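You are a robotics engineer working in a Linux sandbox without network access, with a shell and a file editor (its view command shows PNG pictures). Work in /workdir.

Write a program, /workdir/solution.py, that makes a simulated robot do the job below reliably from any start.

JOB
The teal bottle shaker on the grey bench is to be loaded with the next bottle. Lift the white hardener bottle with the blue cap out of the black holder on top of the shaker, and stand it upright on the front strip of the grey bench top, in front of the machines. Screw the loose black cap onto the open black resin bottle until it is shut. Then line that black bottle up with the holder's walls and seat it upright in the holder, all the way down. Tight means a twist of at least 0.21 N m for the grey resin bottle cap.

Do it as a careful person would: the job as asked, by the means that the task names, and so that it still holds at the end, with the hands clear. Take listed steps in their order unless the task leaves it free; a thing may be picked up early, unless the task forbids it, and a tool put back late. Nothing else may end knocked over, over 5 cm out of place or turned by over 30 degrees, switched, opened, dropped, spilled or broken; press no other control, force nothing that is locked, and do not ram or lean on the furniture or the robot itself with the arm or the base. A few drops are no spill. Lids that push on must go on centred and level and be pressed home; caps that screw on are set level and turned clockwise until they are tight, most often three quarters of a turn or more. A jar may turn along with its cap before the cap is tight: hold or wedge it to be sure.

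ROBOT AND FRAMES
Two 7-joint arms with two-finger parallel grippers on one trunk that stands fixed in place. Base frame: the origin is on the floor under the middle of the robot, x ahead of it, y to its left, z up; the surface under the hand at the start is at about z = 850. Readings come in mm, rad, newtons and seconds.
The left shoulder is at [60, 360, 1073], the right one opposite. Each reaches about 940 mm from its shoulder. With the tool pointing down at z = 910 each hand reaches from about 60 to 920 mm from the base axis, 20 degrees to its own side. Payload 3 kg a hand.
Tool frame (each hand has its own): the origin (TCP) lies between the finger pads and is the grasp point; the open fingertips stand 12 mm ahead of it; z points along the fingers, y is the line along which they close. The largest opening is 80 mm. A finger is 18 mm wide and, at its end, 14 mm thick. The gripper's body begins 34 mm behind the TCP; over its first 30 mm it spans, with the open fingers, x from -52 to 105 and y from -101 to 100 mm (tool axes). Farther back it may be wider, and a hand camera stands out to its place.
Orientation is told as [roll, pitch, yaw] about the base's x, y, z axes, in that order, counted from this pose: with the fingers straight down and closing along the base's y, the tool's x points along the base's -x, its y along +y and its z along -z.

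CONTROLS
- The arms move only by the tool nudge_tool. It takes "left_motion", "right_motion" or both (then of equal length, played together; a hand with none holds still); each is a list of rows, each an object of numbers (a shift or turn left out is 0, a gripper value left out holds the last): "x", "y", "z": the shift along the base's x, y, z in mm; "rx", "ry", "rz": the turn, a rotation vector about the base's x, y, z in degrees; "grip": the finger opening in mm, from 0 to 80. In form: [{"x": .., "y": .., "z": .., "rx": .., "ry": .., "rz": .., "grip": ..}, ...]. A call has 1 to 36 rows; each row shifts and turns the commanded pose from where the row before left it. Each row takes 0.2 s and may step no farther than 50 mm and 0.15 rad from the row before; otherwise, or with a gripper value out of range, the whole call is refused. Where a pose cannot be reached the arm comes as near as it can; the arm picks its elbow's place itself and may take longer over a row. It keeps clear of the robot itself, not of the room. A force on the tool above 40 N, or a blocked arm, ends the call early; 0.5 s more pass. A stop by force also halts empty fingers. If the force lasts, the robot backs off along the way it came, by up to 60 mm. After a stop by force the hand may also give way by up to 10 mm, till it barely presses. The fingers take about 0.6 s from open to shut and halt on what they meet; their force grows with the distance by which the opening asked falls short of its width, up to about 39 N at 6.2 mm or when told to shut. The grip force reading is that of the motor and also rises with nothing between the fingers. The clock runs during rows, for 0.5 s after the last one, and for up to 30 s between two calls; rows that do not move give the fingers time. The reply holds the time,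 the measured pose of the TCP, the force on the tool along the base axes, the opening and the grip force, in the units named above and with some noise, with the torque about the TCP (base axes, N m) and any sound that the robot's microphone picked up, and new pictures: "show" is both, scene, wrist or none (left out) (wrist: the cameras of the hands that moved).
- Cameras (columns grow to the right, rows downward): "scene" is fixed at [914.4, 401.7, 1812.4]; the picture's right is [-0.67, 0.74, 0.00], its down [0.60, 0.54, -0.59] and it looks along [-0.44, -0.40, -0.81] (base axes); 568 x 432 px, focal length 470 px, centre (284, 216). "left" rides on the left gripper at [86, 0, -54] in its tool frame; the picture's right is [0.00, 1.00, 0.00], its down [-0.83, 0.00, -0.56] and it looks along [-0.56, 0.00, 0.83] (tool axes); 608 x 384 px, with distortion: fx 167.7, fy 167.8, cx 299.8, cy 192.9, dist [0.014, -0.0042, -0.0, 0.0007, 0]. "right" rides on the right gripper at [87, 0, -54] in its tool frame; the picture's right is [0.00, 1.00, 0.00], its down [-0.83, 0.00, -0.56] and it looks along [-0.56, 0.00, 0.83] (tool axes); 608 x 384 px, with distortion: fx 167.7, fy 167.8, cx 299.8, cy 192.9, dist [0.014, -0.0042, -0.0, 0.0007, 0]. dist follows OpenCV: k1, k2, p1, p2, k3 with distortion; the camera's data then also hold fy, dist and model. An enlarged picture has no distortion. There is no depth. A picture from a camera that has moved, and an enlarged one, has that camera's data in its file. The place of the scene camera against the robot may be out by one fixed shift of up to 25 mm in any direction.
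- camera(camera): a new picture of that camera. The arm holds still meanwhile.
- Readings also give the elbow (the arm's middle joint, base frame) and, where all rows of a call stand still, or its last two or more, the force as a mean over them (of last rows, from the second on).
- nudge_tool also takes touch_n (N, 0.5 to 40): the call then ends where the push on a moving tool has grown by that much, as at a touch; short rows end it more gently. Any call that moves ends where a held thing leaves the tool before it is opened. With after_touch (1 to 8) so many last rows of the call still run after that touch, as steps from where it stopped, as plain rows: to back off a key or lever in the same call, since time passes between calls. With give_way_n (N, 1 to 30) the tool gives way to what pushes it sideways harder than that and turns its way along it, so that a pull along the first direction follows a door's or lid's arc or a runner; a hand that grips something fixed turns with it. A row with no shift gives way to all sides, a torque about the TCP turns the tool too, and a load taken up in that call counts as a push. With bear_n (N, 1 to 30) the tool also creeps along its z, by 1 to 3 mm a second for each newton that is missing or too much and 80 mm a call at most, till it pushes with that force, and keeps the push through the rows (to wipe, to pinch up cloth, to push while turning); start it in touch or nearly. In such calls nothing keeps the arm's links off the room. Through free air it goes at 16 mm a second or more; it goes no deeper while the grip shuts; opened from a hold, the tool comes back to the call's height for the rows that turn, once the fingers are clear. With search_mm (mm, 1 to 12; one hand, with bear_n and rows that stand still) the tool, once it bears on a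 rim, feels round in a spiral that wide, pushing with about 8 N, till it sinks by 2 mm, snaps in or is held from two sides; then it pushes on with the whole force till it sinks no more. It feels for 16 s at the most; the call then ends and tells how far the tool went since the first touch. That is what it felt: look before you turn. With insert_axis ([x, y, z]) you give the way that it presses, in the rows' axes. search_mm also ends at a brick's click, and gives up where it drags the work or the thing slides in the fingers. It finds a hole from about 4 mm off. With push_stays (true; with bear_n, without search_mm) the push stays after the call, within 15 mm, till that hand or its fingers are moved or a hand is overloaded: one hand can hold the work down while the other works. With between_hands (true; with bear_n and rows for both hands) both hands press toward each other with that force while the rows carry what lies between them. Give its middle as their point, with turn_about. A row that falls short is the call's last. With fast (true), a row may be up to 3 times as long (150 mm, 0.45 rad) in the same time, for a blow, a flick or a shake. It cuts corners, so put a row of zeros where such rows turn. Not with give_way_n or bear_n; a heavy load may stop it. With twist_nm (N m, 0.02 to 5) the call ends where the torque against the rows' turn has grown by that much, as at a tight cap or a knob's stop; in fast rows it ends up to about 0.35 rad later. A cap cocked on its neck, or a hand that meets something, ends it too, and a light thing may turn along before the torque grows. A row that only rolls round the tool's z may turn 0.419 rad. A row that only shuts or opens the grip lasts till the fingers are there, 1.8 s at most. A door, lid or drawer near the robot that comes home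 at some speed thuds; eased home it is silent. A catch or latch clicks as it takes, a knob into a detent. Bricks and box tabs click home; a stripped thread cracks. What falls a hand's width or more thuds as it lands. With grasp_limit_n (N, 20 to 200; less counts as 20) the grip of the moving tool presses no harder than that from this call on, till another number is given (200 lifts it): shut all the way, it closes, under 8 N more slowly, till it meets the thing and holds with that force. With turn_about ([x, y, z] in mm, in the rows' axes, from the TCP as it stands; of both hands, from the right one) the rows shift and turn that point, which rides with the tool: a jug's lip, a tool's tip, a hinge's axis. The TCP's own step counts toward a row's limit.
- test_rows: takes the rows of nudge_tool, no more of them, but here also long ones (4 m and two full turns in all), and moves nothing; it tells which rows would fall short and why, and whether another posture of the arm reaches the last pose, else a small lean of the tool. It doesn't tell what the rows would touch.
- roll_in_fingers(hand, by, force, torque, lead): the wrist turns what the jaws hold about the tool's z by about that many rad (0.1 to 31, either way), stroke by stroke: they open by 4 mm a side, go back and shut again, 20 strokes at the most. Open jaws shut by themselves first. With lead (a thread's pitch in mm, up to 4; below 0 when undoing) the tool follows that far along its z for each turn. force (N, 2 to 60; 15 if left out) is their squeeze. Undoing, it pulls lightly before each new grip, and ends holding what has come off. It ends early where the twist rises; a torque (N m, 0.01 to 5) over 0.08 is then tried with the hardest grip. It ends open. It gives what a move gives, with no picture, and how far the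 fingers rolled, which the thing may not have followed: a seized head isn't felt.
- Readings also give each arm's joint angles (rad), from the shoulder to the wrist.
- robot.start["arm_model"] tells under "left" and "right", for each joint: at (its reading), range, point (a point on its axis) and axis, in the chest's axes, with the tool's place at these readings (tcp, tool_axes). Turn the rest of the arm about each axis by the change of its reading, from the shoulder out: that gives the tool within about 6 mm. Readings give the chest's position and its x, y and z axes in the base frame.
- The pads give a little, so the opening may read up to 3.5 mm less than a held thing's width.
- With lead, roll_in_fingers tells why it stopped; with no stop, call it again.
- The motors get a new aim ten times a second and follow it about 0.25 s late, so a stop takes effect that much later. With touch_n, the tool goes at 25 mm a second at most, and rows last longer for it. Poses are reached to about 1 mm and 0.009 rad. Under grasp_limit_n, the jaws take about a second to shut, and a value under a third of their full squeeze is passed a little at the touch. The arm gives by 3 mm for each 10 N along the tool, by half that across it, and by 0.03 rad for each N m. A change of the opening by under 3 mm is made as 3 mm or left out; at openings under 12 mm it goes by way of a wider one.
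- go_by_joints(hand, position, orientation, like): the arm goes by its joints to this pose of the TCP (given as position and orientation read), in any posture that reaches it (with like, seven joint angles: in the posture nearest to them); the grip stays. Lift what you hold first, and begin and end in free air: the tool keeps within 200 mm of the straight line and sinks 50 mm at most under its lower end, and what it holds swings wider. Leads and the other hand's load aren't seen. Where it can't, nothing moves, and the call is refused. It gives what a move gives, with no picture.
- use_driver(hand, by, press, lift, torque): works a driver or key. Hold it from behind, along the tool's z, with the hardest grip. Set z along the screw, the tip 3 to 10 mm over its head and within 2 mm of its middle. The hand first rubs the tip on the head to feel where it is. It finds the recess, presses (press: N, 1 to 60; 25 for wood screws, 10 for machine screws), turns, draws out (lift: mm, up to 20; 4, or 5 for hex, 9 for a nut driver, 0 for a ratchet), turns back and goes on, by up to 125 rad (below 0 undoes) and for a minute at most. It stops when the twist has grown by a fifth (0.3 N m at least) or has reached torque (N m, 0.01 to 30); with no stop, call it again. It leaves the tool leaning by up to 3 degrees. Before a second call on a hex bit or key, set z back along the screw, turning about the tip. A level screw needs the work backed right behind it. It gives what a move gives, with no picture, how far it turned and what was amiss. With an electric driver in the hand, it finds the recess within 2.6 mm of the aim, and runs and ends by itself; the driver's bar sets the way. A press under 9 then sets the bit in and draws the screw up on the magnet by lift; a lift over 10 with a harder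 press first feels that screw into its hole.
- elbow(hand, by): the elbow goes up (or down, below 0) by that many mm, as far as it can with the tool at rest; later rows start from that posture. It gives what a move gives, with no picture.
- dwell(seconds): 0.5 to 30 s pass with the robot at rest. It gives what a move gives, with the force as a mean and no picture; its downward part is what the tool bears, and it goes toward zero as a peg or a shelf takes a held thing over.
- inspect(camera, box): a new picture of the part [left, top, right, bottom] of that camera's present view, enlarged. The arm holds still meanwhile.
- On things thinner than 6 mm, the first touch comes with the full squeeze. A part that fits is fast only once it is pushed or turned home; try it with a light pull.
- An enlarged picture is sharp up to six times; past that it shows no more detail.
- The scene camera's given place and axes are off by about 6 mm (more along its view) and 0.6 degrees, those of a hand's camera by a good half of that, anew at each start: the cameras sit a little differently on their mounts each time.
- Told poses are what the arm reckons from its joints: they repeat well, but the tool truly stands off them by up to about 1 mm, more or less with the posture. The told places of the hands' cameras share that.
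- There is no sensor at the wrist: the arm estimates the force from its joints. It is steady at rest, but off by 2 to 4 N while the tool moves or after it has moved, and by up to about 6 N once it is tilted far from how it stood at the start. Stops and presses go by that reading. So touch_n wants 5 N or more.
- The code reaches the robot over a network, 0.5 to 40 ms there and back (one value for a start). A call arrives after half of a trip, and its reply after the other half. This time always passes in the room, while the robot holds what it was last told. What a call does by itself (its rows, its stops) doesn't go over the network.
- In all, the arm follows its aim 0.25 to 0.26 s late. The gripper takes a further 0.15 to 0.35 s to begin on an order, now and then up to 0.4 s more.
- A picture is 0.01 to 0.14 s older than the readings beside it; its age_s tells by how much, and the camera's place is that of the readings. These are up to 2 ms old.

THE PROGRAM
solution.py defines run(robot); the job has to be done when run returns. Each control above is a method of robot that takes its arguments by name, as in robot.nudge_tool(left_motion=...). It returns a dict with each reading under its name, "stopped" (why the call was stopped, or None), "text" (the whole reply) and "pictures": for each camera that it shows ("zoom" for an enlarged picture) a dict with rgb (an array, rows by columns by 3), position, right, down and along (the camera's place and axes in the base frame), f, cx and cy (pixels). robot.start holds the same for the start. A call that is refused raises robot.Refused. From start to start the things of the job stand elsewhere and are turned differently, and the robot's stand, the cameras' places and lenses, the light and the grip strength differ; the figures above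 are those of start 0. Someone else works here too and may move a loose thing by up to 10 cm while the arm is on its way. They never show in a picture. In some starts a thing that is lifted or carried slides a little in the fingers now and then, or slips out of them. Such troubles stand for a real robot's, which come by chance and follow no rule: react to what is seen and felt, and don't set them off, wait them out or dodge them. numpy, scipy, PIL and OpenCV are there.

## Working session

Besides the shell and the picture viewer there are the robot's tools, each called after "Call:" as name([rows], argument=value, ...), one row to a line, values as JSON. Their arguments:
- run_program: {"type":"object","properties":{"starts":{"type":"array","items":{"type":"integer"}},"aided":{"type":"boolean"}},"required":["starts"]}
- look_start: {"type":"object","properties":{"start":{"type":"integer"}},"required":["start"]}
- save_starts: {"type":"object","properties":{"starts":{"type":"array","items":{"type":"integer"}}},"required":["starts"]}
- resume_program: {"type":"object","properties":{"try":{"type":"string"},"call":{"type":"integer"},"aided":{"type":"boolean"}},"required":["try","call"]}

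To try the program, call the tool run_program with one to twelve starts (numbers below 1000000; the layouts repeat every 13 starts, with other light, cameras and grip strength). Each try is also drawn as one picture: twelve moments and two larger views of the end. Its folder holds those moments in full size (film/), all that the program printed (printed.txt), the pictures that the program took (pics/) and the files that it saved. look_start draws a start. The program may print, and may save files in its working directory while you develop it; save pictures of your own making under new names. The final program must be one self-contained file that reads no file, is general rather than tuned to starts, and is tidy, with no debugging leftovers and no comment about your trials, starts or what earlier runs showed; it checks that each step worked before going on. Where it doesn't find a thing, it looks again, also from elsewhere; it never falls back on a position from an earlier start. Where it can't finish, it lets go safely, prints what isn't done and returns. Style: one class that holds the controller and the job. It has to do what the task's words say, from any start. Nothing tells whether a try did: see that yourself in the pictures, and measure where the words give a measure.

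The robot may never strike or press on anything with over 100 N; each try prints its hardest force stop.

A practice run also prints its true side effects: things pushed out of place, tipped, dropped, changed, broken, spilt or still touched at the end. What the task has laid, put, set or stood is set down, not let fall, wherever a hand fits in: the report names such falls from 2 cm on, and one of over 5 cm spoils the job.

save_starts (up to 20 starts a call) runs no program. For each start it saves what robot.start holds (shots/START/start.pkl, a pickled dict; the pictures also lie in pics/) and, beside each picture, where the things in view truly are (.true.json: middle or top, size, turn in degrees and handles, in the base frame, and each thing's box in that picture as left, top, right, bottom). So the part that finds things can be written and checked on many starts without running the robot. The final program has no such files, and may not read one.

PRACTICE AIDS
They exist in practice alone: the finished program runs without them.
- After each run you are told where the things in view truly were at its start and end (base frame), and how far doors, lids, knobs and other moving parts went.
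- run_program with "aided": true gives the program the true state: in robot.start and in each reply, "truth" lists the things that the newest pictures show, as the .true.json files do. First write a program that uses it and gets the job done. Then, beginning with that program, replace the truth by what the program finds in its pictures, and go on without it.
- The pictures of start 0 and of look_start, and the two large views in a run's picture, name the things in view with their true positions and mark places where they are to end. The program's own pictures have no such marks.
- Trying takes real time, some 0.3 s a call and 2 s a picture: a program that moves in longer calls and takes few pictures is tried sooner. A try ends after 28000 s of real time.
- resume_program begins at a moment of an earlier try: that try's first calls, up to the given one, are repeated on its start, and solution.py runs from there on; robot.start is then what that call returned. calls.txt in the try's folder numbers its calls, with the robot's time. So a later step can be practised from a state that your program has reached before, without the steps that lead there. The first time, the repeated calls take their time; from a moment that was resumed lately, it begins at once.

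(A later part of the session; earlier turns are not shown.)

```bash
cd /workdir; cat dev/mk.sh; cat dev/tail.py; sed -n 1,420p dev/main.py
```

```text
#!/bin/bash
# dev/mk.sh final | dev [inject.py]
cd /workdir; if [ "$1" = final ]; then cp dev/main.py solution.py; else cat dev/main.py dev/tail.py $2 > solution.py; fi; python -m py_compile solution.py; python -m pyflakes dev/main.py 2>/dev/null; rm -rf __pycache__; wc -l solution.py; awk 'length>100{print FILENAME": "FNR" long"}' dev/main.py


# ======== dev logging (not part of the final program)
import pickle, inspect as _insp
_out=open('log.txt','w'); _n=[0]; _me=[None]; _truth={}; _calls=[0]
_NAMES={'the black cap':'grey resin bottle cap','the hardener':'hardener bottle','the resin bottle':'grey resin bottle','the holder':'bottle shaker holder'}
np.set_printoptions(precision=1,suppress=True,linewidth=200)
def _where():
    return '>'.join(f.function for f in reversed(_insp.stack(0)[2:]) if f.function in vars(ShakerLoader) and f.function not in('run','attempt','call','rows','enlarge','move'))
def _log(*a): print(f"[{_calls[0]} {_me[0].now['time_s']:.0f}s]",*a,file=_out,flush=True)
_print=print
def print(*a,**k):
    _print(*a,**k)
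    if 'file' not in k: _log('PRINT',*a)
_fit=fit
def fit(view,shape,foot,axes,slack,reach):
    r=_fit(view,shape,foot,axes,slack,reach); _n[0]+=1
    t=_truth.get(_NAMES[shape.name]); e=''
    if t:
        c=np.array(t['centre'],float); c[2]=t.get('foot_top_z',[946])[0]; e=f"err {r.held_at-shape.hold*UP-c} ttilt {t.get('tilt')}"
    w=_where()
    _log(f"fit{_n[0]} {w} {shape.name[4:]} {r.foot} d0 {r.foot-foot} tilt {tilt(r.axes):.1f} sup {r.support:.2f}",e)
    pickle.dump(dict(pic=view.picture,mount=_me[0].mount,shape=vars(shape),foot0=foot,axes0=axes,slack=slack,reach=reach,foot=r.foot,axes=r.axes,truth=t,where=w,tcp=_me[0].position(),wide=_me[0].wide),open(f'f{_n[0]:03d}.pkl','wb'))
    return r
_cal=calibrate
def calibrate(things):
    m,w=_cal(things); _log('mount',m[:3],np.degrees(m[3:]).round(2).tolist(),'worst %.2f'%w,[len(t) for t in things]); return m,w
_lab=label_bearing
def label_bearing(b):
    r=_lab(b); t=_truth.get('grey resin bottle'); _log('label',r,t and t['yaw']-90); return r
_fs=free_spot
def free_spot(view,near,avoid):
    r=_fs(view,near,avoid); t=_truth.get('resin bench front edge'); _log('spot',r,t and t['top']); pickle.dump(dict(pic=view.picture,mount=_me[0].mount,near=near,avoid=avoid),open(f'spot{_calls[0]}.pkl','wb')); return r
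_last={}; _held=[None,None]
class _Spy:
    def __init__(s,robot): s.r=robot; s.start=robot.start; s.Refused=robot.Refused
    def __getattr__(s,control):
        def f(**k):
            me=_me[0]; _calls[0]+=1
            if 'INJECT' in globals(): INJECT(me,s.r,control,k,_where())
            r=getattr(s.r,control)(**k); me.now.update(r)
            if control=='camera': me.wide=r['pictures'].get('right')
            for t in r.get('truth') or []:
                n=t['name']; _truth[n]=t
                if n not in('grey resin bottle','grey resin bottle cap','hardener bottle'): continue
                c=np.array(t['centre'])
                if me.load is not None and _NAMES[me.load.shape.name]==n:
                    o=np.r_[c-me.position(),t['tilt']]; _last.pop(n,None)
                    if n.endswith("cap"): o[3]=0
                    if _held[0]==n and np.abs(o-_held[1]).max()>3.5: _log('SLID',n,o,'was',_held[1],'tcp',me.position())
                    if _held[0]!=n or np.abs(o-_held[1]).max()>3.5: _held[:]=n,o
                elif not (n.endswith('cap') and me.bottle.shape is not OPEN_BOTTLE):
                    if n in _last and np.abs(c-_last[n]).max()>3.5: _log('NOW',n,c,'was',_last[n],'tilt',t['tilt'])
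                    _last[n]=c
            if me.load is None: _held[0]=None
            else: _last.pop(_NAMES[me.load.shape.name],None)
            ex=[l[:110] for l in r['text'].split('\n') if l and not l.startswith(('left_','right_','chest','time','head pan')) and 'joints allow' not in l and control not in('camera','inspect')]
            if ex: _log(control,_where(),me.position(),'w',me.now['right_grip_width'],ex)
            return r
        return f
def run(robot):
    _me[0]=ShakerLoader(_Spy(robot)); _me[0].run()
"""Loads the bottle shaker: hardener out, resin bottle capped, lined up and seated.

Lengths are in mm and places in the base frame. Things are found by fitting their outlines to
enlarged pictures of the right hand's camera, whose mount is measured first. The right hand does
the handling; the left one holds the resin bottle while its cap is screwed on.
"""
import warnings
from contextlib import suppress
from itertools import product
from types import SimpleNamespace

import cv2
import numpy as np
from scipy.ndimage import distance_transform_edt, map_coordinates, median_filter
from scipy.optimize import least_squares
from scipy.spatial.transform import Rotation

UP = np.array([0.0, 0.0, 1.0])
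UPRIGHT = np.eye(3)
LYING = Rotation.from_euler("y", 90, degrees=True).as_matrix()
FINGERS_DOWN = np.diag([-1.0, 1.0, -1.0])
SIDE_GRIP = Rotation.from_euler("yz", [-90, -10], degrees=True).as_matrix() @ np.diag([1, -1, -1])
AHEAD = SIDE_GRIP[:, 2]
RIGHT_SHOULDER = np.array([60.0, -360.0])
LEFT_PARK = np.array([300.0, 560.0, 1230.0])
LEFT_SIDE_POSTURE = [1.6, -0.1, -0.6, 2.45, -2.2, 1.1, -0.65]
HAND_BOXES = np.array([[[-52, -101, -250], [52, 101, -34]],     # the gripper's body, in tool axes
                       [[0, -40, -250], [110, 40, -34]]])       # its camera
HAND_CORNERS = np.array([corner for box in HAND_BOXES for corner in product(*box.T)])
HAND_YAWS = range(-50, 190, 10)
HAND_LENGTH = 210               # from the wrist to the TCP
WRIST_REACH = 700               # from the shoulder, level, at the height of travel
DRAG_LEAN = 30
OPEN = 80
ROUND_CAP = 35.5                # the least opening on a cap; the bare neck is narrower
PALM_ROOM = 7                   # the TCP stops short of a bottle's axis, for the palm to clear it

BENCH_Z = 850.0
WORK_AREA = np.array([600.0, -150.0, BENCH_Z])  # the middle of the first search
HOLDER_FLOOR_Z = BENCH_Z + 96
TRAVEL_Z = BENCH_Z + 335        # a bottle that hangs from the hand clears the machines
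CAP_TRAVEL_Z = BENCH_Z + 205    # the cap clears the bottles
LOOK_Z = BENCH_Z + 380
HOVER = 83                      # a load's foot over the place that it is lowered onto
STRIP_MIDDLE = 80               # from the bench's front edge
ROW_FRONT = 66                  # the row of machines begins this far before the shaker's middle
LABEL_HALF_ANGLE = 76           # degrees
TIGHT_NM = 0.4
LEAST_TURN = 3.0                # rad; a cap that is tight sooner is cocked
ATTEMPTS = 8


# ---------------------------------------------------------------- shapes

def solid(name, profile, colour="black", hold=0.0, support=0.35, unseen=(0, 0), square=False,
          body=None):
    """An upright solid from its (height, radius) profile; a square one has half widths.

    hold is the height at which it is gripped, support the share of its outline that a picture
    has to bear out, and unseen the heights between which a label or a wall may hide the outline.
    body is a further, fainter part of it, which only tells which way it lies."""
    z, r = np.array(profile, float).T
    levels = np.union1d(z, np.arange(z[0], z[-1], 1.0))
    return SimpleNamespace(name=name, key_z=z, key_r=r, z=levels, r=np.interp(levels, z, r),
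                           radius=body.radius if body else r.max(), colour=colour, hold=hold,
                           support=support, unseen=unseen, square=square, body=body)


CAP_PROFILE = [(0, 19.9), (17.5, 20), (19, 19.7), (20, 18.4)]
BLUE_CAP_PROFILE = [(126.4, 19.9), (148.5, 20.2), (150.2, 19.8), (151.2, 19)]
BODY_PROFILE = [(0, 33), (1.2, 34.5), (4, 35.9), (110, 35.9), (114, 35.4), (120, 33.1),
                (145.4, 17.3), (145.6, 19.9), (147.6, 19.9), (147.8, 16.9)]
OPEN_PROFILE = BODY_PROFILE + [(167.3, 16.9), (168, 16.2)]
SHUT_PROFILE = BODY_PROFILE + [(151.8, 16.9)] + [(152 + z, r) for z, r in CAP_PROFILE]
BLACK_CAP = solid("the black cap", CAP_PROFILE, hold=16, support=0.7)
HARDENER_BODY = solid("the hardener", [(0, 32), (95, 32), (122, 20)], "white")
HARDENER = solid("the hardener", BLUE_CAP_PROFILE, "blue", 137, support=0.6, body=HARDENER_BODY)
OPEN_BOTTLE = solid("the resin bottle", OPEN_PROFILE, hold=168, unseen=(12, 112))
SHUT_BOTTLE = solid("the resin bottle", SHUT_PROFILE, hold=158, unseen=(12, 112))
SEATED_BOTTLE = solid("the resin bottle", SHUT_PROFILE, hold=158, unseen=(-1, 112))
SHAKER = solid("the shaker", [(z, 93) for z in range(0, 91, 10)], square=True)
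HOLDER = solid("the holder", [(-1, 50.5), (2.1, 50.5), (2.2, 47.7), (52.4, 47.7)],
               support=0.6, square=True)


def section(shape, count):
    """Points round a slice of unit radius (or half width)."""
    angle = np.arange(count) * 2 * np.pi / count
    ring = np.column_stack([np.cos(angle), np.sin(angle)])
    return ring / np.abs(ring).max(axis=1, keepdims=True) if shape.square else ring


def slices(shape, foot, axes):
    """Rings of points round the shape at the heights of its profile."""
    ring = section(shape, 48)
    return np.array([foot + np.column_stack([ring * r, np.full(len(ring), z)]) @ axes.T
                     for z, r in zip(shape.key_z, shape.key_r)])


# ---------------------------------------------------------------- geometry

def level(place, z):
    return np.array([place[0], place[1], z], float)


def apart(one, other):
    """The level distance between two places."""
    return float(np.hypot(one[0] - other[0], one[1] - other[1]))


def bearing(vector):
    return float(np.degrees(np.arctan2(vector[1], vector[0])))


def turned(yaw):
    return Rotation.from_euler("z", yaw, degrees=True).as_matrix()


def tilt(axes):
    return float(np.degrees(np.arccos(np.clip(axes[2, 2], -1, 1))))


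def lies(seen):
    return tilt(seen.axes) > 45


def tool(yaw, lean=0.0):
    """Tool axes with the fingers down, leaning forward toward the bearing yaw (degrees)."""
    return Rotation.from_euler("yz", [-lean, yaw], degrees=True).as_matrix() @ FINGERS_DOWN


def outward(place):
    """The bearing from the right shoulder: the hand reaches farthest leaning that way."""
    return bearing(place[:2] - RIGHT_SHOULDER)


def to_quarter_turn(angle):
    """The least turn (degrees) that brings the angle to a multiple of 90."""
    return 45 - (angle + 45) % 90


def wrist_yaw(rotation):
    """The hand's yaw, counted without a jump over the range of its wrist."""
    return (bearing(rotation[:, 1]) - 10) % 360 - 80


def hand_gap(position, rotation, obstacles):
    """How far the hand's body stays from the obstacles with the TCP at a pose."""
    local = ((obstacles.points - position) @ rotation)[:, None]
    beyond = np.maximum(np.maximum(local - HAND_BOXES[:, 1], HAND_BOXES[:, 0] - local), 0)
    foremost = position[0] + np.max(HAND_CORNERS @ rotation[0])
    return min(np.linalg.norm(beyond, axis=2).min(), obstacles.front_x - foremost)


def clear_yaw(positions, lean, obstacles, least_gap, blocked=()):
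    """The yaw that keeps the leaning hand clear of the obstacles at some TCP positions.

    Yaws near the blocked ones are left out. None if no way is clear."""
    gaps = {yaw: min(hand_gap(position, tool(yaw, lean), obstacles) for position in positions)
            for yaw in HAND_YAWS if all(abs(yaw - other) > 35 for other in blocked)}
    clear = [yaw for yaw in gaps if gaps[yaw] > least_gap]
    return max(clear, key=lambda yaw: min(gaps[yaw], 35) - abs(yaw - 80) / 30, default=None)


def can_take(position, rotation, obstacles):
    """Whether the hand reaches a pose at a lying bottle, and has room there."""
    return (-55 < wrist_yaw(rotation) < 215
            and apart(position - HAND_LENGTH * rotation[:, 2], RIGHT_SHOULDER) < WRIST_REACH
            and position[2] + np.min(HAND_CORNERS @ rotation[2]) > BENCH_Z + 20
            and hand_gap(position, rotation, obstacles) > 25)


def cap_grip(bottle, obstacles):
    """The tool axes that take a lying bottle by its cap, and those that then hold it upright.

    The hand leans away from the bottle's body, and may be rolled about it. None if none fit."""
    along = bottle.axes[:, 2]
    for lean, roll, side in product((10, 25, 40), (0, -18, 18), (1, -1)):
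        rolled = Rotation.from_rotvec(roll * along, degrees=True).as_matrix()
        rotation = rolled @ tool(bearing(side * along), -side * lean)
        if can_take(bottle.held_at, rotation, obstacles):
            return rotation, tool(100 - 90 * side, side * (90 - lean))
    return None


# ---------------------------------------------------------------- pictures

def make_view(picture, mount):
    """A picture with its camera; mount corrects the camera's place (mm) and axes (rad)."""
    axes = np.column_stack([picture["right"], picture["down"], picture["along"]])
    axes = Rotation.from_matrix(axes).as_matrix()
    return SimpleNamespace(
        picture=picture, rgb=picture["rgb"],
        origin=np.asarray(picture["position"]) + axes @ mount[:3],
        axes=axes @ Rotation.from_rotvec(mount[3:]).as_matrix(),
        focal=np.array([picture["f"], picture.get("fy", picture["f"])]),
        centre=np.array([picture["cx"], picture["cy"]]) - 0.5,
        size=np.array(picture["rgb"].shape[1::-1]), dist=picture.get("dist"))


def project(view, points):
    """Pixels of base-frame points; those out of the lens's field land far outside."""
    local = (np.asarray(points, float) - view.origin) @ view.axes
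    depth = np.maximum(local[..., 2], 1e-3)
    x, y = local[..., 0] / depth, local[..., 1] / depth
    if view.dist is not None:
        k1, k2, p1, p2, k3 = view.dist
        near = x * x + y * y < 6
        r2 = np.where(near, x * x + y * y, 0)
        gain = 1 + r2 * (k1 + r2 * (k2 + r2 * k3))
        x, y = (x * gain + near * (2 * p1 * x * y + p2 * (r2 + 2 * x * x)),
                y * gain + near * (2 * p2 * x * y + p1 * (r2 + 2 * y * y)))
    return np.clip(np.stack([x, y], -1) * view.focal + view.centre, -2e4, 2e4)


def in_picture(view, pixels, margin=0):
    return np.all((pixels >= margin) & (pixels <= view.size - 1 - margin), axis=-1)


def sample(image, pixels):
    """Bilinear values of a one-channel image."""
    return map_coordinates(image.astype(np.float32), [pixels[..., 1], pixels[..., 0]],
                           order=1, mode="nearest")


def likeness(rgb, colour):
    """An image that is high on the colour and low on its surroundings."""
    red, green, blue = np.moveaxis(rgb.astype(np.float32), -1, 0)
    if colour == "blue":
        return 2 * np.clip((blue - (red + green) / 2) / (blue + 20), 0, 1)
    brightness = np.log(np.maximum(np.maximum(red, green), blue) + 12)
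    return 4 * brightness if colour == "white" else -brightness


def grid(centre, span, step):
    """Places on a level square round centre, indexed by x and y."""
    offsets = np.arange(-span, span + step / 2, step)
    x, y = np.meshgrid(offsets, offsets, indexing="ij")
    return centre + np.dstack([x, y, np.zeros_like(x)])


def outline_scores(view, shape, places, margin):
    """For each foot place, how well the picture shows the round, upright shape there (0 to 1)."""
    ring = section(shape, 16)
    drop = view.origin[2] - places[0, 2]
    scale = drop / (drop - shape.key_z)
    offset = places[:, :2] - view.origin[:2]
    # Seen on the plane of its foot, the shape is a row of scaled slices.
    outer = np.argmax(((offset @ ring.T)[..., None] + shape.key_r) * scale, axis=-1)
    rim = (offset[:, None] + ring * shape.key_r[outer][..., None]) * scale[outer][..., None]
    rim = np.concatenate([rim, (rim + np.roll(rim, 1, axis=1)) / 2], axis=1)
    normal = np.concatenate([ring, (ring + np.roll(ring, 1, axis=0)) / 2])
    image = likeness(view.rgb, shape.colour)

    def values(flat):
        heights = np.full(flat.shape[:2], places[0, 2])
        pixels = project(view, np.dstack([flat + view.origin[:2], heights]))
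        return sample(image, pixels), in_picture(view, pixels)

    inside, _ = values(rim - margin * normal)
    outside, seen = values(rim + margin * normal)
    core, _ = values((offset[:, None] + 10 * ring[::2]) * drop / (drop - np.quantile(shape.z, 0.8)))
    edge = np.clip((inside - outside) / 0.6, 0, 1) * seen
    filled = np.clip((core - np.median(outside, axis=1, keepdims=True)) / 0.6, 0, 1)
    return edge.mean(axis=1) * (0.5 + 0.5 * filled.mean(axis=1))


def likely_places(view, shape, near, span):
    """Up to three foot places for the shape, level with near and within span of it, best first."""
    places = grid(near, span, 4.0).reshape(-1, 3)
    scores = outline_scores(view, shape, places, 5.0)
    found = []
    for _ in range(3):
        place = places[np.argmax(scores)]
        close = grid(place, 6, 1.0).reshape(-1, 3)
        fine = outline_scores(view, shape, close, 3.0)
        found.append((fine.max(), close[np.argmax(fine)]))
        scores = np.where(np.linalg.norm(places - place, axis=1) < 30, 0, scores)
    return [place for score, place in sorted(found, key=lambda pair: -pair[0]) if score > 0.3]


def flank_scores(view, shape, image, feet, along):
    """For each foot place, how well the image shows the flanks of the lying shape (0 to 1)."""
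    z = shape.z[(shape.z < shape.unseen[0]) | (shape.z > shape.unseen[1])][3::4]
    spine = feet[:, None] + z[:, None] * along
    side = np.cross(along, feet - view.origin)[:, None]
    side /= np.linalg.norm(side, axis=2, keepdims=True)
    radii = np.interp(z, shape.z, shape.r)[:, None]
    inside, outside = (np.hstack([sample(image, project(view, spine + sign * reach * side))
                                  for sign in (1, -1)]) for reach in (radii - 5, radii + 5))
    return np.clip((inside - outside) / 0.6, 0, 1).mean(axis=1)


def lying_poses(view, shape, near):
    """Up to three poses in which the shape may lie on the bench round near, best first."""
    parts = [(part, likeness(view.rgb, part.colour)) for part in (shape, shape.body) if part]
    places = grid(level(near, BENCH_Z + shape.radius), 320, 4.0).reshape(-1, 3)
    pixels = project(view, places)
    shade = sample(likeness(view.rgb, shape.colour), pixels)
    places = places[in_picture(view, pixels) & (shade > np.median(shade) + 0.5)]
    turns = [turned(yaw) @ LYING for yaw in range(0, 360, 5)]
    scores = np.mean([[flank_scores(view, part, image, places - shape.hold * axes[:, 2], axes[:, 2])
                       for axes in turns] for part, image in parts], axis=0)
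    found = []
    while len(found) < 3 and scores.max(initial=0) > 0.3:
        turn, index = np.unravel_index(np.argmax(scores), scores.shape)
        found.append((places[index] - shape.hold * turns[turn][:, 2], turns[turn]))
        scores[:, np.linalg.norm(places - places[index], axis=1) < 40] = 0
    return found


def ray_gaps(view, shape, foot, axes, pixels):
    """By how many mm the rays through pixels of an enlarged picture miss each slice."""
    rays = np.column_stack([(pixels - view.centre) / view.focal, np.ones(len(pixels))])
    rays = rays @ view.axes.T @ axes
    eye = (view.origin - foot) @ axes
    length = (shape.z - eye[2]) / rays[:, 2:]
    x, y = eye[0] + length * rays[:, :1], eye[1] + length * rays[:, 1:2]
    return (np.maximum(np.abs(x), np.abs(y)) if shape.square else np.hypot(x, y)) - shape.r


def outline(view, shape, foot, axes):
    """Evenly spread pixels on the outline that the shape would have."""
    mask = np.zeros(view.size[::-1], np.uint8)
    rings = np.round(project(view, slices(shape, foot, axes))).astype(np.int32)
    for lower, upper in zip(rings, rings[1:]):
        cv2.fillConvexPoly(mask, cv2.convexHull(np.vstack([lower, upper])), 1)
    contours, _ = cv2.findContours(mask, cv2.RETR_EXTERNAL, cv2.CHAIN_APPROX_NONE)
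    pixels = np.vstack([contour[:, 0] for contour in contours] + [np.zeros((0, 2))])
    pixels = pixels[::max(1, len(pixels) // 200)]
    heights = shape.z[np.argmin(ray_gaps(view, shape, foot, axes, pixels), axis=1)]
    return pixels[(heights <= shape.unseen[0]) | (heights >= shape.unseen[1])]


def find_edges(view, shape, foot, axes, reach):
    """The picture's edges within reach (mm) of the shape's outline."""
    pixels = outline(view, shape, foot, axes)
    total = max(len(pixels), 1)
    pixels = pixels[in_picture(view, pixels, 3)]
    slope = np.column_stack([ray_gaps(view, shape, foot, axes, pixels + step).min(axis=1)
                             - ray_gaps(view, shape, foot, axes, pixels - step).min(axis=1)
                             for step in np.eye(2) / 2])
    steepness = np.maximum(np.linalg.norm(slope, axis=1), 1e-3)
    normal = slope / steepness[:, None]
    pixel_size = np.linalg.norm(foot + UP * shape.z.mean() - view.origin) / view.focal[0]
    half = int(max(reach / pixel_size, 4)) + 3
    along = np.arange(-half, half + 1)
    lines = pixels[:, None] + along[:, None] * normal[:, None]
    smooth = cv2.GaussianBlur(view.rgb.astype(np.float32), (0, 0), 1.0)
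    values = sample(likeness(smooth, shape.colour), lines)
    step = (values[:, :-4] - values[:, 4:]) * in_picture(view, lines[:, 2:-2], 2)
    peak = np.argmax(step * np.exp(-0.5 * (along[2:-2] / half) ** 2), axis=1)
    clear = step[np.arange(len(pixels)), peak] > 0.2
    # The edge itself lies at the centre of the fall in the plain, not the logarithmic, picture.
    plain = -smooth.mean(axis=2) if shape.colour == "black" else smooth[..., 2] - smooth[..., 0]
    fall = np.maximum(-np.gradient(sample(plain, lines), axis=1), 0) ** 2
    fall *= np.abs(along - along[peak + 2][:, None]) <= 3
    shift = fall @ along / np.maximum(fall.sum(axis=1), 1e-6)
    return SimpleNamespace(pixels=(pixels + shift[:, None] * normal)[clear], total=total,
                           weight=(pixel_size / steepness)[clear])


def misfit(view, shape, foot, axes, edges):
    """How far (mm, across the line of sight) each edge lies outside the shape's outline."""
    return ray_gaps(view, shape, foot, axes, edges.pixels).min(axis=1) * edges.weight


def soften(error):
    """Residuals whose squares follow Cauchy's loss, so that stray edges count for little."""
    return np.sign(error) * np.sqrt(np.log1p(error ** 2)) / 3


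def fit(view, shape, foot, axes, slack, reach):
    """The pose of the shape that fits an enlarged picture.

    slack is how far (mm, rad) the given pose may be off, along and about its own axes."""
    slack = np.array(slack, float)
    pivot = UP * shape.hold

    def pose(change):
        new_axes = axes @ Rotation.from_rotvec(change[3:] * slack[3:]).as_matrix()
        return foot + axes @ (pivot + change[:3] * slack[:3]) - new_axes @ pivot, new_axes

    def residuals(change, edges, scale):
        return np.r_[soften(misfit(view, shape, *pose(change), edges) / scale), change]

    change = np.zeros(6)
    for span in (reach, reach / 2, 1.5, 1.0):
        edges = find_edges(view, shape, *pose(change), span)
        change = least_squares(residuals, change, args=(edges, span / 4), max_nfev=25).x
    foot, axes = pose(change)
    support = np.sum(np.abs(misfit(view, shape, foot, axes, edges)) < 0.7) / edges.total
    return SimpleNamespace(shape=shape, foot=foot, axes=axes, held_at=foot + axes @ pivot,
                           view=view, edges=edges, support=support)


def calibrate(things):
    """The camera mount under which the sightings of each thing on the bench agree.

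    things holds a list of fits for each thing. Also gives the worst sighting's misfit (mm)."""
    spread = np.array([3, 3, 4, 0.005, 0.005, 0.005])

    def errors(unknown):
        return [misfit(make_view(seen.view.picture, unknown[:6] * spread), seen.shape,
                       level(place, BENCH_Z), UPRIGHT, seen.edges)
                for place, sightings in zip(unknown[6:].reshape(-1, 2), things)
                for seen in sightings]

    def residuals(unknown, scale):
        return np.r_[soften(np.concatenate(errors(unknown)) / scale), unknown[:6]]

    places = [np.median([seen.foot[:2] for seen in sightings], axis=0) for sightings in things]
    unknown = np.r_[np.zeros(6), np.ravel(places)]
    for scale in (2.0, 0.5):
        unknown = least_squares(residuals, unknown, args=(scale,), max_nfev=25).x
    return unknown[:6] * spread, max(np.median(np.abs(error)) for error in errors(unknown))


def upside_down(cap):
    """Whether the black cap, seen from above, shows a dark hollow within a lighter rim."""
```

```bash
cd /workdir; sed -n 420,780p dev/main.py
```

```text
    """Whether the black cap, seen from above, shows a dark hollow within a lighter rim."""
    ring = np.column_stack([section(cap.shape, 32), np.zeros(32)])
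    top = cap.foot + cap.shape.z[-1] * cap.axes[:, 2]
    inner, rim = (np.median(sample(cap.view.rgb.mean(axis=2), project(cap.view, top + r * ring)))
                  for r in (14, 18.5))
    return inner < 0.55 * rim


def label_bearing(bottle):
    """The bearing of the resin bottle's label, from an end of its pink band; None if none shows."""
    angles = bearing(bottle.view.origin - bottle.foot) + np.arange(-62, 63)
    ring = bottle.shape.radius * np.array([turned(angle)[:, 0] for angle in angles])
    band = bottle.foot + ring + np.arange(72, 86, 2)[:, None, None] * bottle.axes[:, 2]
    pixels = project(bottle.view, band)
    red, green = (sample(bottle.view.rgb[..., channel], pixels).mean(axis=0) for channel in (0, 1))
    window = np.r_[np.ones(6), 0, -np.ones(6)] / 6
    rise = np.convolve(np.log(red + 10), window, "valid")
    pinker = np.convolve((red - green) / (red + 10), window, "valid")
    strength = np.abs(rise) * (pinker * np.sign(rise) > 0.08)
    end = np.argmax(strength)
    if strength[end] < 0.5 or end in (0, len(strength) - 1):
        return None
    return angles[end + 6] + np.sign(rise[end]) * LABEL_HALF_ANGLE


def free_spot(view, near, avoid):
    """A free place on the bench's front strip, away from the places to avoid; None if none shows.

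    near lies on the bench, in the part that is searched. Bare bench shows no edges."""
    step = 2.0
    places = grid(near, 200, step)
    pixels = project(view, places)
    grey = sample(np.log(cv2.GaussianBlur(view.rgb, (0, 0), 0.8).mean(axis=2) + 15), pixels)
    slope_x, slope_y = np.gradient(cv2.GaussianBlur(grey, (0, 0), 1.0))
    seen = in_picture(view, pixels, 4)
    lengthwise = np.median(slope_x * seen, axis=1)
    sharp = np.abs(lengthwise - median_filter(lengthwise, 31)) > 0.018
    fronts = places[sharp & (places[:, 0, 0] < near[0]), 0, 0] - 1.5 * step
    if not len(fronts):
        return None
    room = step * distance_transform_edt(np.pad(seen & (np.hypot(slope_x, slope_y) < 0.04), 1))
    good = (room[1:-1, 1:-1] > 65) & (np.abs(places[..., 0] - fronts.max() - STRIP_MIDDLE) < 3)
    for place in avoid:
        good &= np.linalg.norm(places[..., :2] - place[:2], axis=-1) > 200
    return min(places[good], key=lambda place: apart(place, RIGHT_SHOULDER), default=None)


# ---------------------------------------------------------------- the robot

class ShakerLoader:
    """The controller and the job. A step that goes wrong raises RuntimeError and is tried anew."""

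    def __init__(self, robot):
        self.robot = robot
        self.now = dict(robot.start)
        self.mount = np.zeros(6)
        # Each loose thing has its present shape and the place where its foot last stood.
        self.cap = SimpleNamespace(shape=BLACK_CAP, place=None)
        self.bottle = SimpleNamespace(shape=OPEN_BOTTLE, place=None)
        self.hardener = SimpleNamespace(shape=HARDENER, place=None)
        self.holder = None          # the middle of its floor
        self.walls = None           # the bearing of its walls
        self.spot = None            # the hardener's place, in the middle of the front strip
        self.unloaded = False       # whether the hardener has been set down there
        self.load = None            # the thing in the right hand
        self.taken_with = None      # the tool axes with which it can be put back
        self.vain_reaches = []      # (place, yaw) at which something blocked the hand at the cap
        self.cap_turn = 0.0         # rad, since the cap was set on
        self.left_grasp = None      # the left hand's aim at the bottle, while it is out there
        self.left_parked = None     # its joint angles when parked

    # ---- moving

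    def call(self, control, **arguments):
        reply = getattr(self.robot, control)(**arguments)
        self.now.update(reply)
        if self.load is not None and not self.holding():
            lost, self.load = self.load, None
            lost.place = self.ground(self.position())
            raise RuntimeError(f"{lost.shape.name} slipped out of the fingers")
        return reply

    def rows(self, hand, rows, **options):
        """Plays rows and tells why they were stopped, if they were."""
        return self.call("nudge_tool", **{f"{hand}_motion": rows}, **options)["stopped"]

    def position(self, hand="right"):
        return np.array(self.now[f"{hand}_position"], float)

    def rotation(self, hand="right"):
        angles = self.now[f"{hand}_orientation"]
        return Rotation.from_euler("xyz", angles).as_matrix() @ FINGERS_DOWN

    def ground(self, place):
        """The place on the holder's floor or on the bench that lies under a place."""
        over_holder = self.holder is not None and apart(place, self.holder) < 40
        return level(place, HOLDER_FLOOR_Z if over_holder else BENCH_Z)

    def apron(self):
        """The bare place on the bench in front of the shaker."""
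        return np.array([self.spot[0] + 50, self.holder[1], BENCH_Z])

    def obstacles(self, *standing):
        """What the hand has to keep clear of: points on things, and the machines' front."""
        solids = [(SHAKER, level(self.holder, BENCH_Z)), (HOLDER, self.holder)]
        solids += [(thing.shape, thing.place) for thing in standing]
        points = np.vstack([slices(shape, foot, UPRIGHT) for shape, foot in solids])
        return SimpleNamespace(points=points.reshape(-1, 3), front_x=self.holder[0] - ROW_FRONT)

    def holding(self):
        return 30 < self.now["right_grip_width"] < 46

    def grip(self, opening, hand="right"):
        self.rows(hand, [{"grip": opening}, {}, {}])
        return self.now[f"{hand}_grip_width"]

    def move(self, position, rotation=None, step=35, hand="right", **options):
        """A straight move in rows of at most step mm, checked for arrival."""
        rotation = self.rotation(hand) if rotation is None else rotation
        for _ in range(3):
            shift = position - self.position(hand)
            turn = Rotation.from_matrix(rotation @ self.rotation(hand).T).as_rotvec()
            count = int(max(np.linalg.norm(shift) / step, np.linalg.norm(turn) / 0.12)) + 1
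            values = np.r_[shift, np.degrees(turn)] / count
            row = dict(zip(("x", "y", "z", "rx", "ry", "rz"), values.tolist()))
            stopped = self.rows(hand, [row] * min(count, 35) + [{}], **options)
            if stopped:
                raise RuntimeError(f"the {hand} hand was stopped: {stopped}")
            left_over = Rotation.from_matrix(rotation @ self.rotation(hand).T).magnitude()
            if np.linalg.norm(position - self.position(hand)) < 2.5 and left_over < 0.025:
                return
        raise RuntimeError(f"the {hand} hand did not get to {np.round(position)}")

    def travel_z(self):
        return CAP_TRAVEL_Z if self.load is self.cap else TRAVEL_Z

    def rise(self):
        if self.position()[2] < self.travel_z() - 5:
            self.move(level(self.position(), self.travel_z()), step=25)

    def travel(self, position, rotation):
        """Takes the right hand over the top of everything to a pose."""
        turn = Rotation.from_matrix(rotation @ self.rotation().T).magnitude()
        if apart(position, self.position()) > 25 or turn > 0.2:
            self.rise()
            if abs(wrist_yaw(rotation) - wrist_yaw(self.rotation())) > 155:
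                self.move(level(WORK_AREA, self.travel_z()), tool(90))  # the way the wrist allows
            if position[2] < self.travel_z() - 5:
                self.move(level(position, self.travel_z()), rotation, step=30)
        self.move(position, rotation, step=25)

    def carry_low(self, place, rotation):
        """Takes the load straight to just above a place on the bench; the way has to be bare."""
        self.move(place + (self.load.shape.hold + HOVER) * UP, rotation, step=30)

    def descend(self, position, rotation):
        """Takes the empty right hand down among the things, so gently that a touch stops it."""
        self.travel(level(position, TRAVEL_Z), rotation)
        self.move(position, rotation, step=10, touch_n=12)

    def swing_left(self, position, rotation, posture):
        with warnings.catch_warnings():
            warnings.simplefilter("ignore")     # a level tool has no unique roll and yaw
            angles = Rotation.from_matrix(rotation @ FINGERS_DOWN.T).as_euler("xyz")
        for _ in range(ATTEMPTS):
            with suppress(self.robot.Refused):  # a refused swing moves nothing: ask again
                self.call("go_by_joints", hand="left", position=position.tolist(),
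                          orientation=angles.tolist(), like=posture)
            if np.linalg.norm(position - self.position("left")) < 10:
                return
        raise RuntimeError(f"the left arm did not swing to {np.round(position)}")

    def lower_to_touch(self, depth, hand="right"):
        """Lowers a hand gently by up to depth; tells whether it met something."""
        count = min(int(depth / 2.5), 36)
        return bool(self.rows(hand, [{"z": -depth / count}] * count, touch_n=6))

    # ---- seeing

    def look(self):
        return make_view(self.call("camera", camera="right")["pictures"]["right"], self.mount)

    def look_from(self, place, yaw):
        """Points the camera at a place from above, along the bearing yaw."""
        offset = (place - 60 * turned(yaw)[:, 0])[:2] - RIGHT_SHOULDER
        offset *= min(1, 650 / np.linalg.norm(offset))
        self.travel(level(RIGHT_SHOULDER + offset, LOOK_Z), tool(yaw, 20))

    def enlarge(self, view, shape, foot, axes=UPRIGHT):
        """An enlarged view of where the shape is expected; None if that is out of sight."""
        pixels = project(view, slices(shape, foot, axes)).reshape(-1, 2)
        pixels = pixels[in_picture(view, pixels)]
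        if len(pixels) < 48:
            return None
        middle = (pixels.min(axis=0) + pixels.max(axis=0)) / 2
        half = np.maximum(np.ptp(pixels, axis=0) * 0.55 + 12, view.size / 12)
        box = np.r_[np.maximum(middle - half, 0), np.minimum(middle + half, view.size)]
        reply = self.call("inspect", camera="right", box=[int(edge) for edge in box])
        return make_view(reply["pictures"]["zoom"], self.mount)

    def locate(self, shape, near, span=0, lying=False):
        """The shape standing upright within span of near (0: right there); None if not seen.

        With lying, it may also lie on the bench round there."""
        view = self.look()
        for place in likely_places(view, shape, near, span) if span else [near]:
            zoom = self.enlarge(view, shape, place)
            seen = zoom and fit(zoom, shape, place, UPRIGHT, (15, 15, 1.5, 0.02, 0.02, 0), 6)
            if (seen and seen.support > shape.support and tilt(seen.axes) < 6
                    and abs(seen.foot[2] - near[2]) < 8):
                return seen
        for foot, axes in lying_poses(view, shape, near) if lying else []:
            zoom = self.enlarge(view, shape, foot, axes)
            seen = zoom and fit(zoom, shape, foot, axes, (0.3, 10, 10, 0.15, 0.005, 0), 8)
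            if seen and seen.support > 0.6:
                return seen
        return None

    def find(self, thing, span=130, lying=False):
        """Renews a thing's place: looks from here, then from other sides and farther afield."""
        seen = self.locate(thing.shape, thing.place, span, lying)
        for yaw in (outward(thing.place), 100, -40):
            if seen is None:
                self.look_from(thing.place, yaw)
                seen = self.locate(thing.shape, thing.place, max(span, 260), lying)
        if seen is None:
            raise RuntimeError(f"{thing.shape.name} is not to be found")
        thing.place = level(seen.held_at, BENCH_Z if lies(seen) else thing.place[2])
        return seen

    def find_bottle(self, thing):
        """Finds a bottle that may have fallen. The next search is at its other possible level."""
        self.look_from(thing.place, outward(thing.place))
        try:
            return self.find(thing, lying=True)
        except RuntimeError:
            thing.place = self.holder if thing.place[2] == BENCH_Z else level(thing.place, BENCH_Z)
            raise

    def stands(self, thing):
        """The thing as seen, if it stands at its place; else None."""
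        seen = self.locate(thing.shape, thing.place)
        return seen if seen and apart(seen.held_at, thing.place) < 8 else None

    def confirm(self, thing):
        seen = self.stands(thing)
        if seen is None:
            raise RuntimeError(f"{thing.shape.name} does not stand where it is expected")
        return seen

    def in_hand(self):
        """The tool axes that hold the load upright, and the offset from the TCP to its foot.

        A load that seems to have slid by less than the fit's doubt sits as it was taken."""
        shape, rotation = self.load.shape, self.rotation()
        doubt = 4 if self.load is self.cap else 1.5     # the black cap blends with the fingers
        as_taken = -shape.hold * UP
        zoom = self.enlarge(self.look(), shape, self.position() + as_taken)
        for swing, slide in product((0, -6, 6, -12, 12), range(0, 31, 6)):
            angles = [swing, bearing(rotation[:, 1]) - 90]
            axes = Rotation.from_euler("yz", angles, degrees=True).as_matrix()
            foot = self.position() - (shape.hold + slide) * axes[:, 2]
            seen = fit(zoom, shape, foot, axes, (5, 0.5, 5, 0.02, 0.06, 0), 14)
            if seen.support > 0.6:
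                offset = seen.foot - self.position()
                if np.linalg.norm(offset - as_taken) < doubt and tilt(seen.axes) < 5:
                    break
                upright = Rotation.align_vectors([UP], [seen.axes[:, 2]])[0].as_matrix()
                return upright @ rotation, upright @ offset
        return rotation, as_taken

    # ---- handling

    def take(self, thing, rotation):
        """Shuts the hand on a thing's cap and lifts it off; with rotation it stands upright."""
        self.grip(0)
        if not self.holding():
            raise RuntimeError(f"the fingers missed {thing.shape.name}")
        self.load, self.taken_with = thing, rotation
        self.move(self.position() + 20 * UP, step=8)

    def pick(self, thing, rotation):
        """Takes a standing thing by its cap."""
        grasp = thing.place + thing.shape.hold * UP
        self.descend(grasp - 45 * rotation[:, 2], rotation)
        self.confirm(thing)
        self.move(grasp, rotation, step=8, touch_n=10)
        self.take(thing, rotation)

    def lower_onto(self, place, rotation):
        """Lowers the load upright until it rests; tells whether it rests at the place."""
        # How the load sits in the fingers does not show against the black holder.
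        below = level(self.apron(), place[2]) if place[2] == HOLDER_FLOOR_Z else place
        self.travel(below + (self.load.shape.hold + HOVER) * UP, rotation)
        rotation, offset = self.in_hand()
        self.travel(place - offset + HOVER * UP, rotation)
        return self.lower_to_touch(100) and -6 < (self.position() + offset - place)[2] < 14

    def put_down(self, place, rotation):
        if not any(self.lower_onto(place, rotation) for _ in range(2)):
            raise RuntimeError(f"{self.load.shape.name} does not come to rest at its place")
        self.load.place = place
        self.let_go()

    def release(self):
        self.load = None
        self.grip(OPEN)

    def let_go(self):
        self.release()
        self.move(self.position() - 45 * self.rotation()[:, 2], step=12)

    def drag(self, seen, strokes, obstacles):
        """Presses the shut fingertips on a thing's top, and draws them along by a level shift.

        Of the strokes (top, shift), the first that has room and keeps it on the bench is made."""
        middle = seen.foot + seen.shape.z[-1] / 2 * seen.axes[:, 2]
        for top, shift in strokes:
            yaw = clear_yaw([top + 10 * UP, top + shift + 10 * UP], DRAG_LEAN, obstacles, 5)
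            if yaw is not None and (middle + shift)[0] > self.spot[0] - 45:
                break
        else:
            raise RuntimeError("there is no room for the hand at the fallen thing")
        self.descend(top + 35 * UP, tool(yaw, DRAG_LEAN))
        self.grip(0)
        if self.lower_to_touch(30):
            stroke = [{"x": shift[0] / 12, "y": shift[1] / 12}] * 12
            self.rows("right", [{"z": -3}] + stroke + [{}])
        self.move(self.position() + 30 * UP, step=8)
        self.release()

    def draw_cap_out(self, cap, obstacles):
        """Drags the cap toward the open. One that stands on its edge is thereby tipped over."""
        if lies(cap):
            top = cap.foot + cap.shape.z.mean() * cap.axes[:, 2] + cap.shape.radius * UP
            ways = [cap.axes[:, 2], -cap.axes[:, 2]]
        else:
            top = cap.foot + cap.shape.z[-1] * UP
            ways = [turned(angle)[:, 0] for angle in range(0, 360, 30)]
        ways.sort(key=lambda way: -np.linalg.norm(obstacles.points - top - 45 * way, axis=1).min())
        self.drag(cap, [(top, 45 * way) for way in ways], obstacles)

    def draw_bottle_out(self, bottle, obstacles):
        """Rolls or slides a lying bottle away from the machines."""
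        _, across, along = bottle.axes.T
        back = min((across, -across, along, -along), key=lambda way: way[0])
        ridge = bottle.foot + bottle.shape.radius * UP
        tops = [ridge + height * along - lead * back for lead in (8, 0) for height in (65, 92, 25)]
        self.drag(bottle, [(top, 55 * back) for top in tops], obstacles)

    def pick_hardener(self):
        """Takes the standing or lying hardener; gives the tool axes with which to set it down."""
        for _ in range(ATTEMPTS):
            hardener = self.find_bottle(self.hardener)
            if not lies(hardener):
                self.pick(self.hardener, tool(outward(self.hardener.place), 40))
                return tool(outward(self.spot), 40)
            self.find(self.bottle)
            grip = cap_grip(hardener, self.obstacles(self.bottle))
            if grip is not None:
                rotation, upright = grip
```

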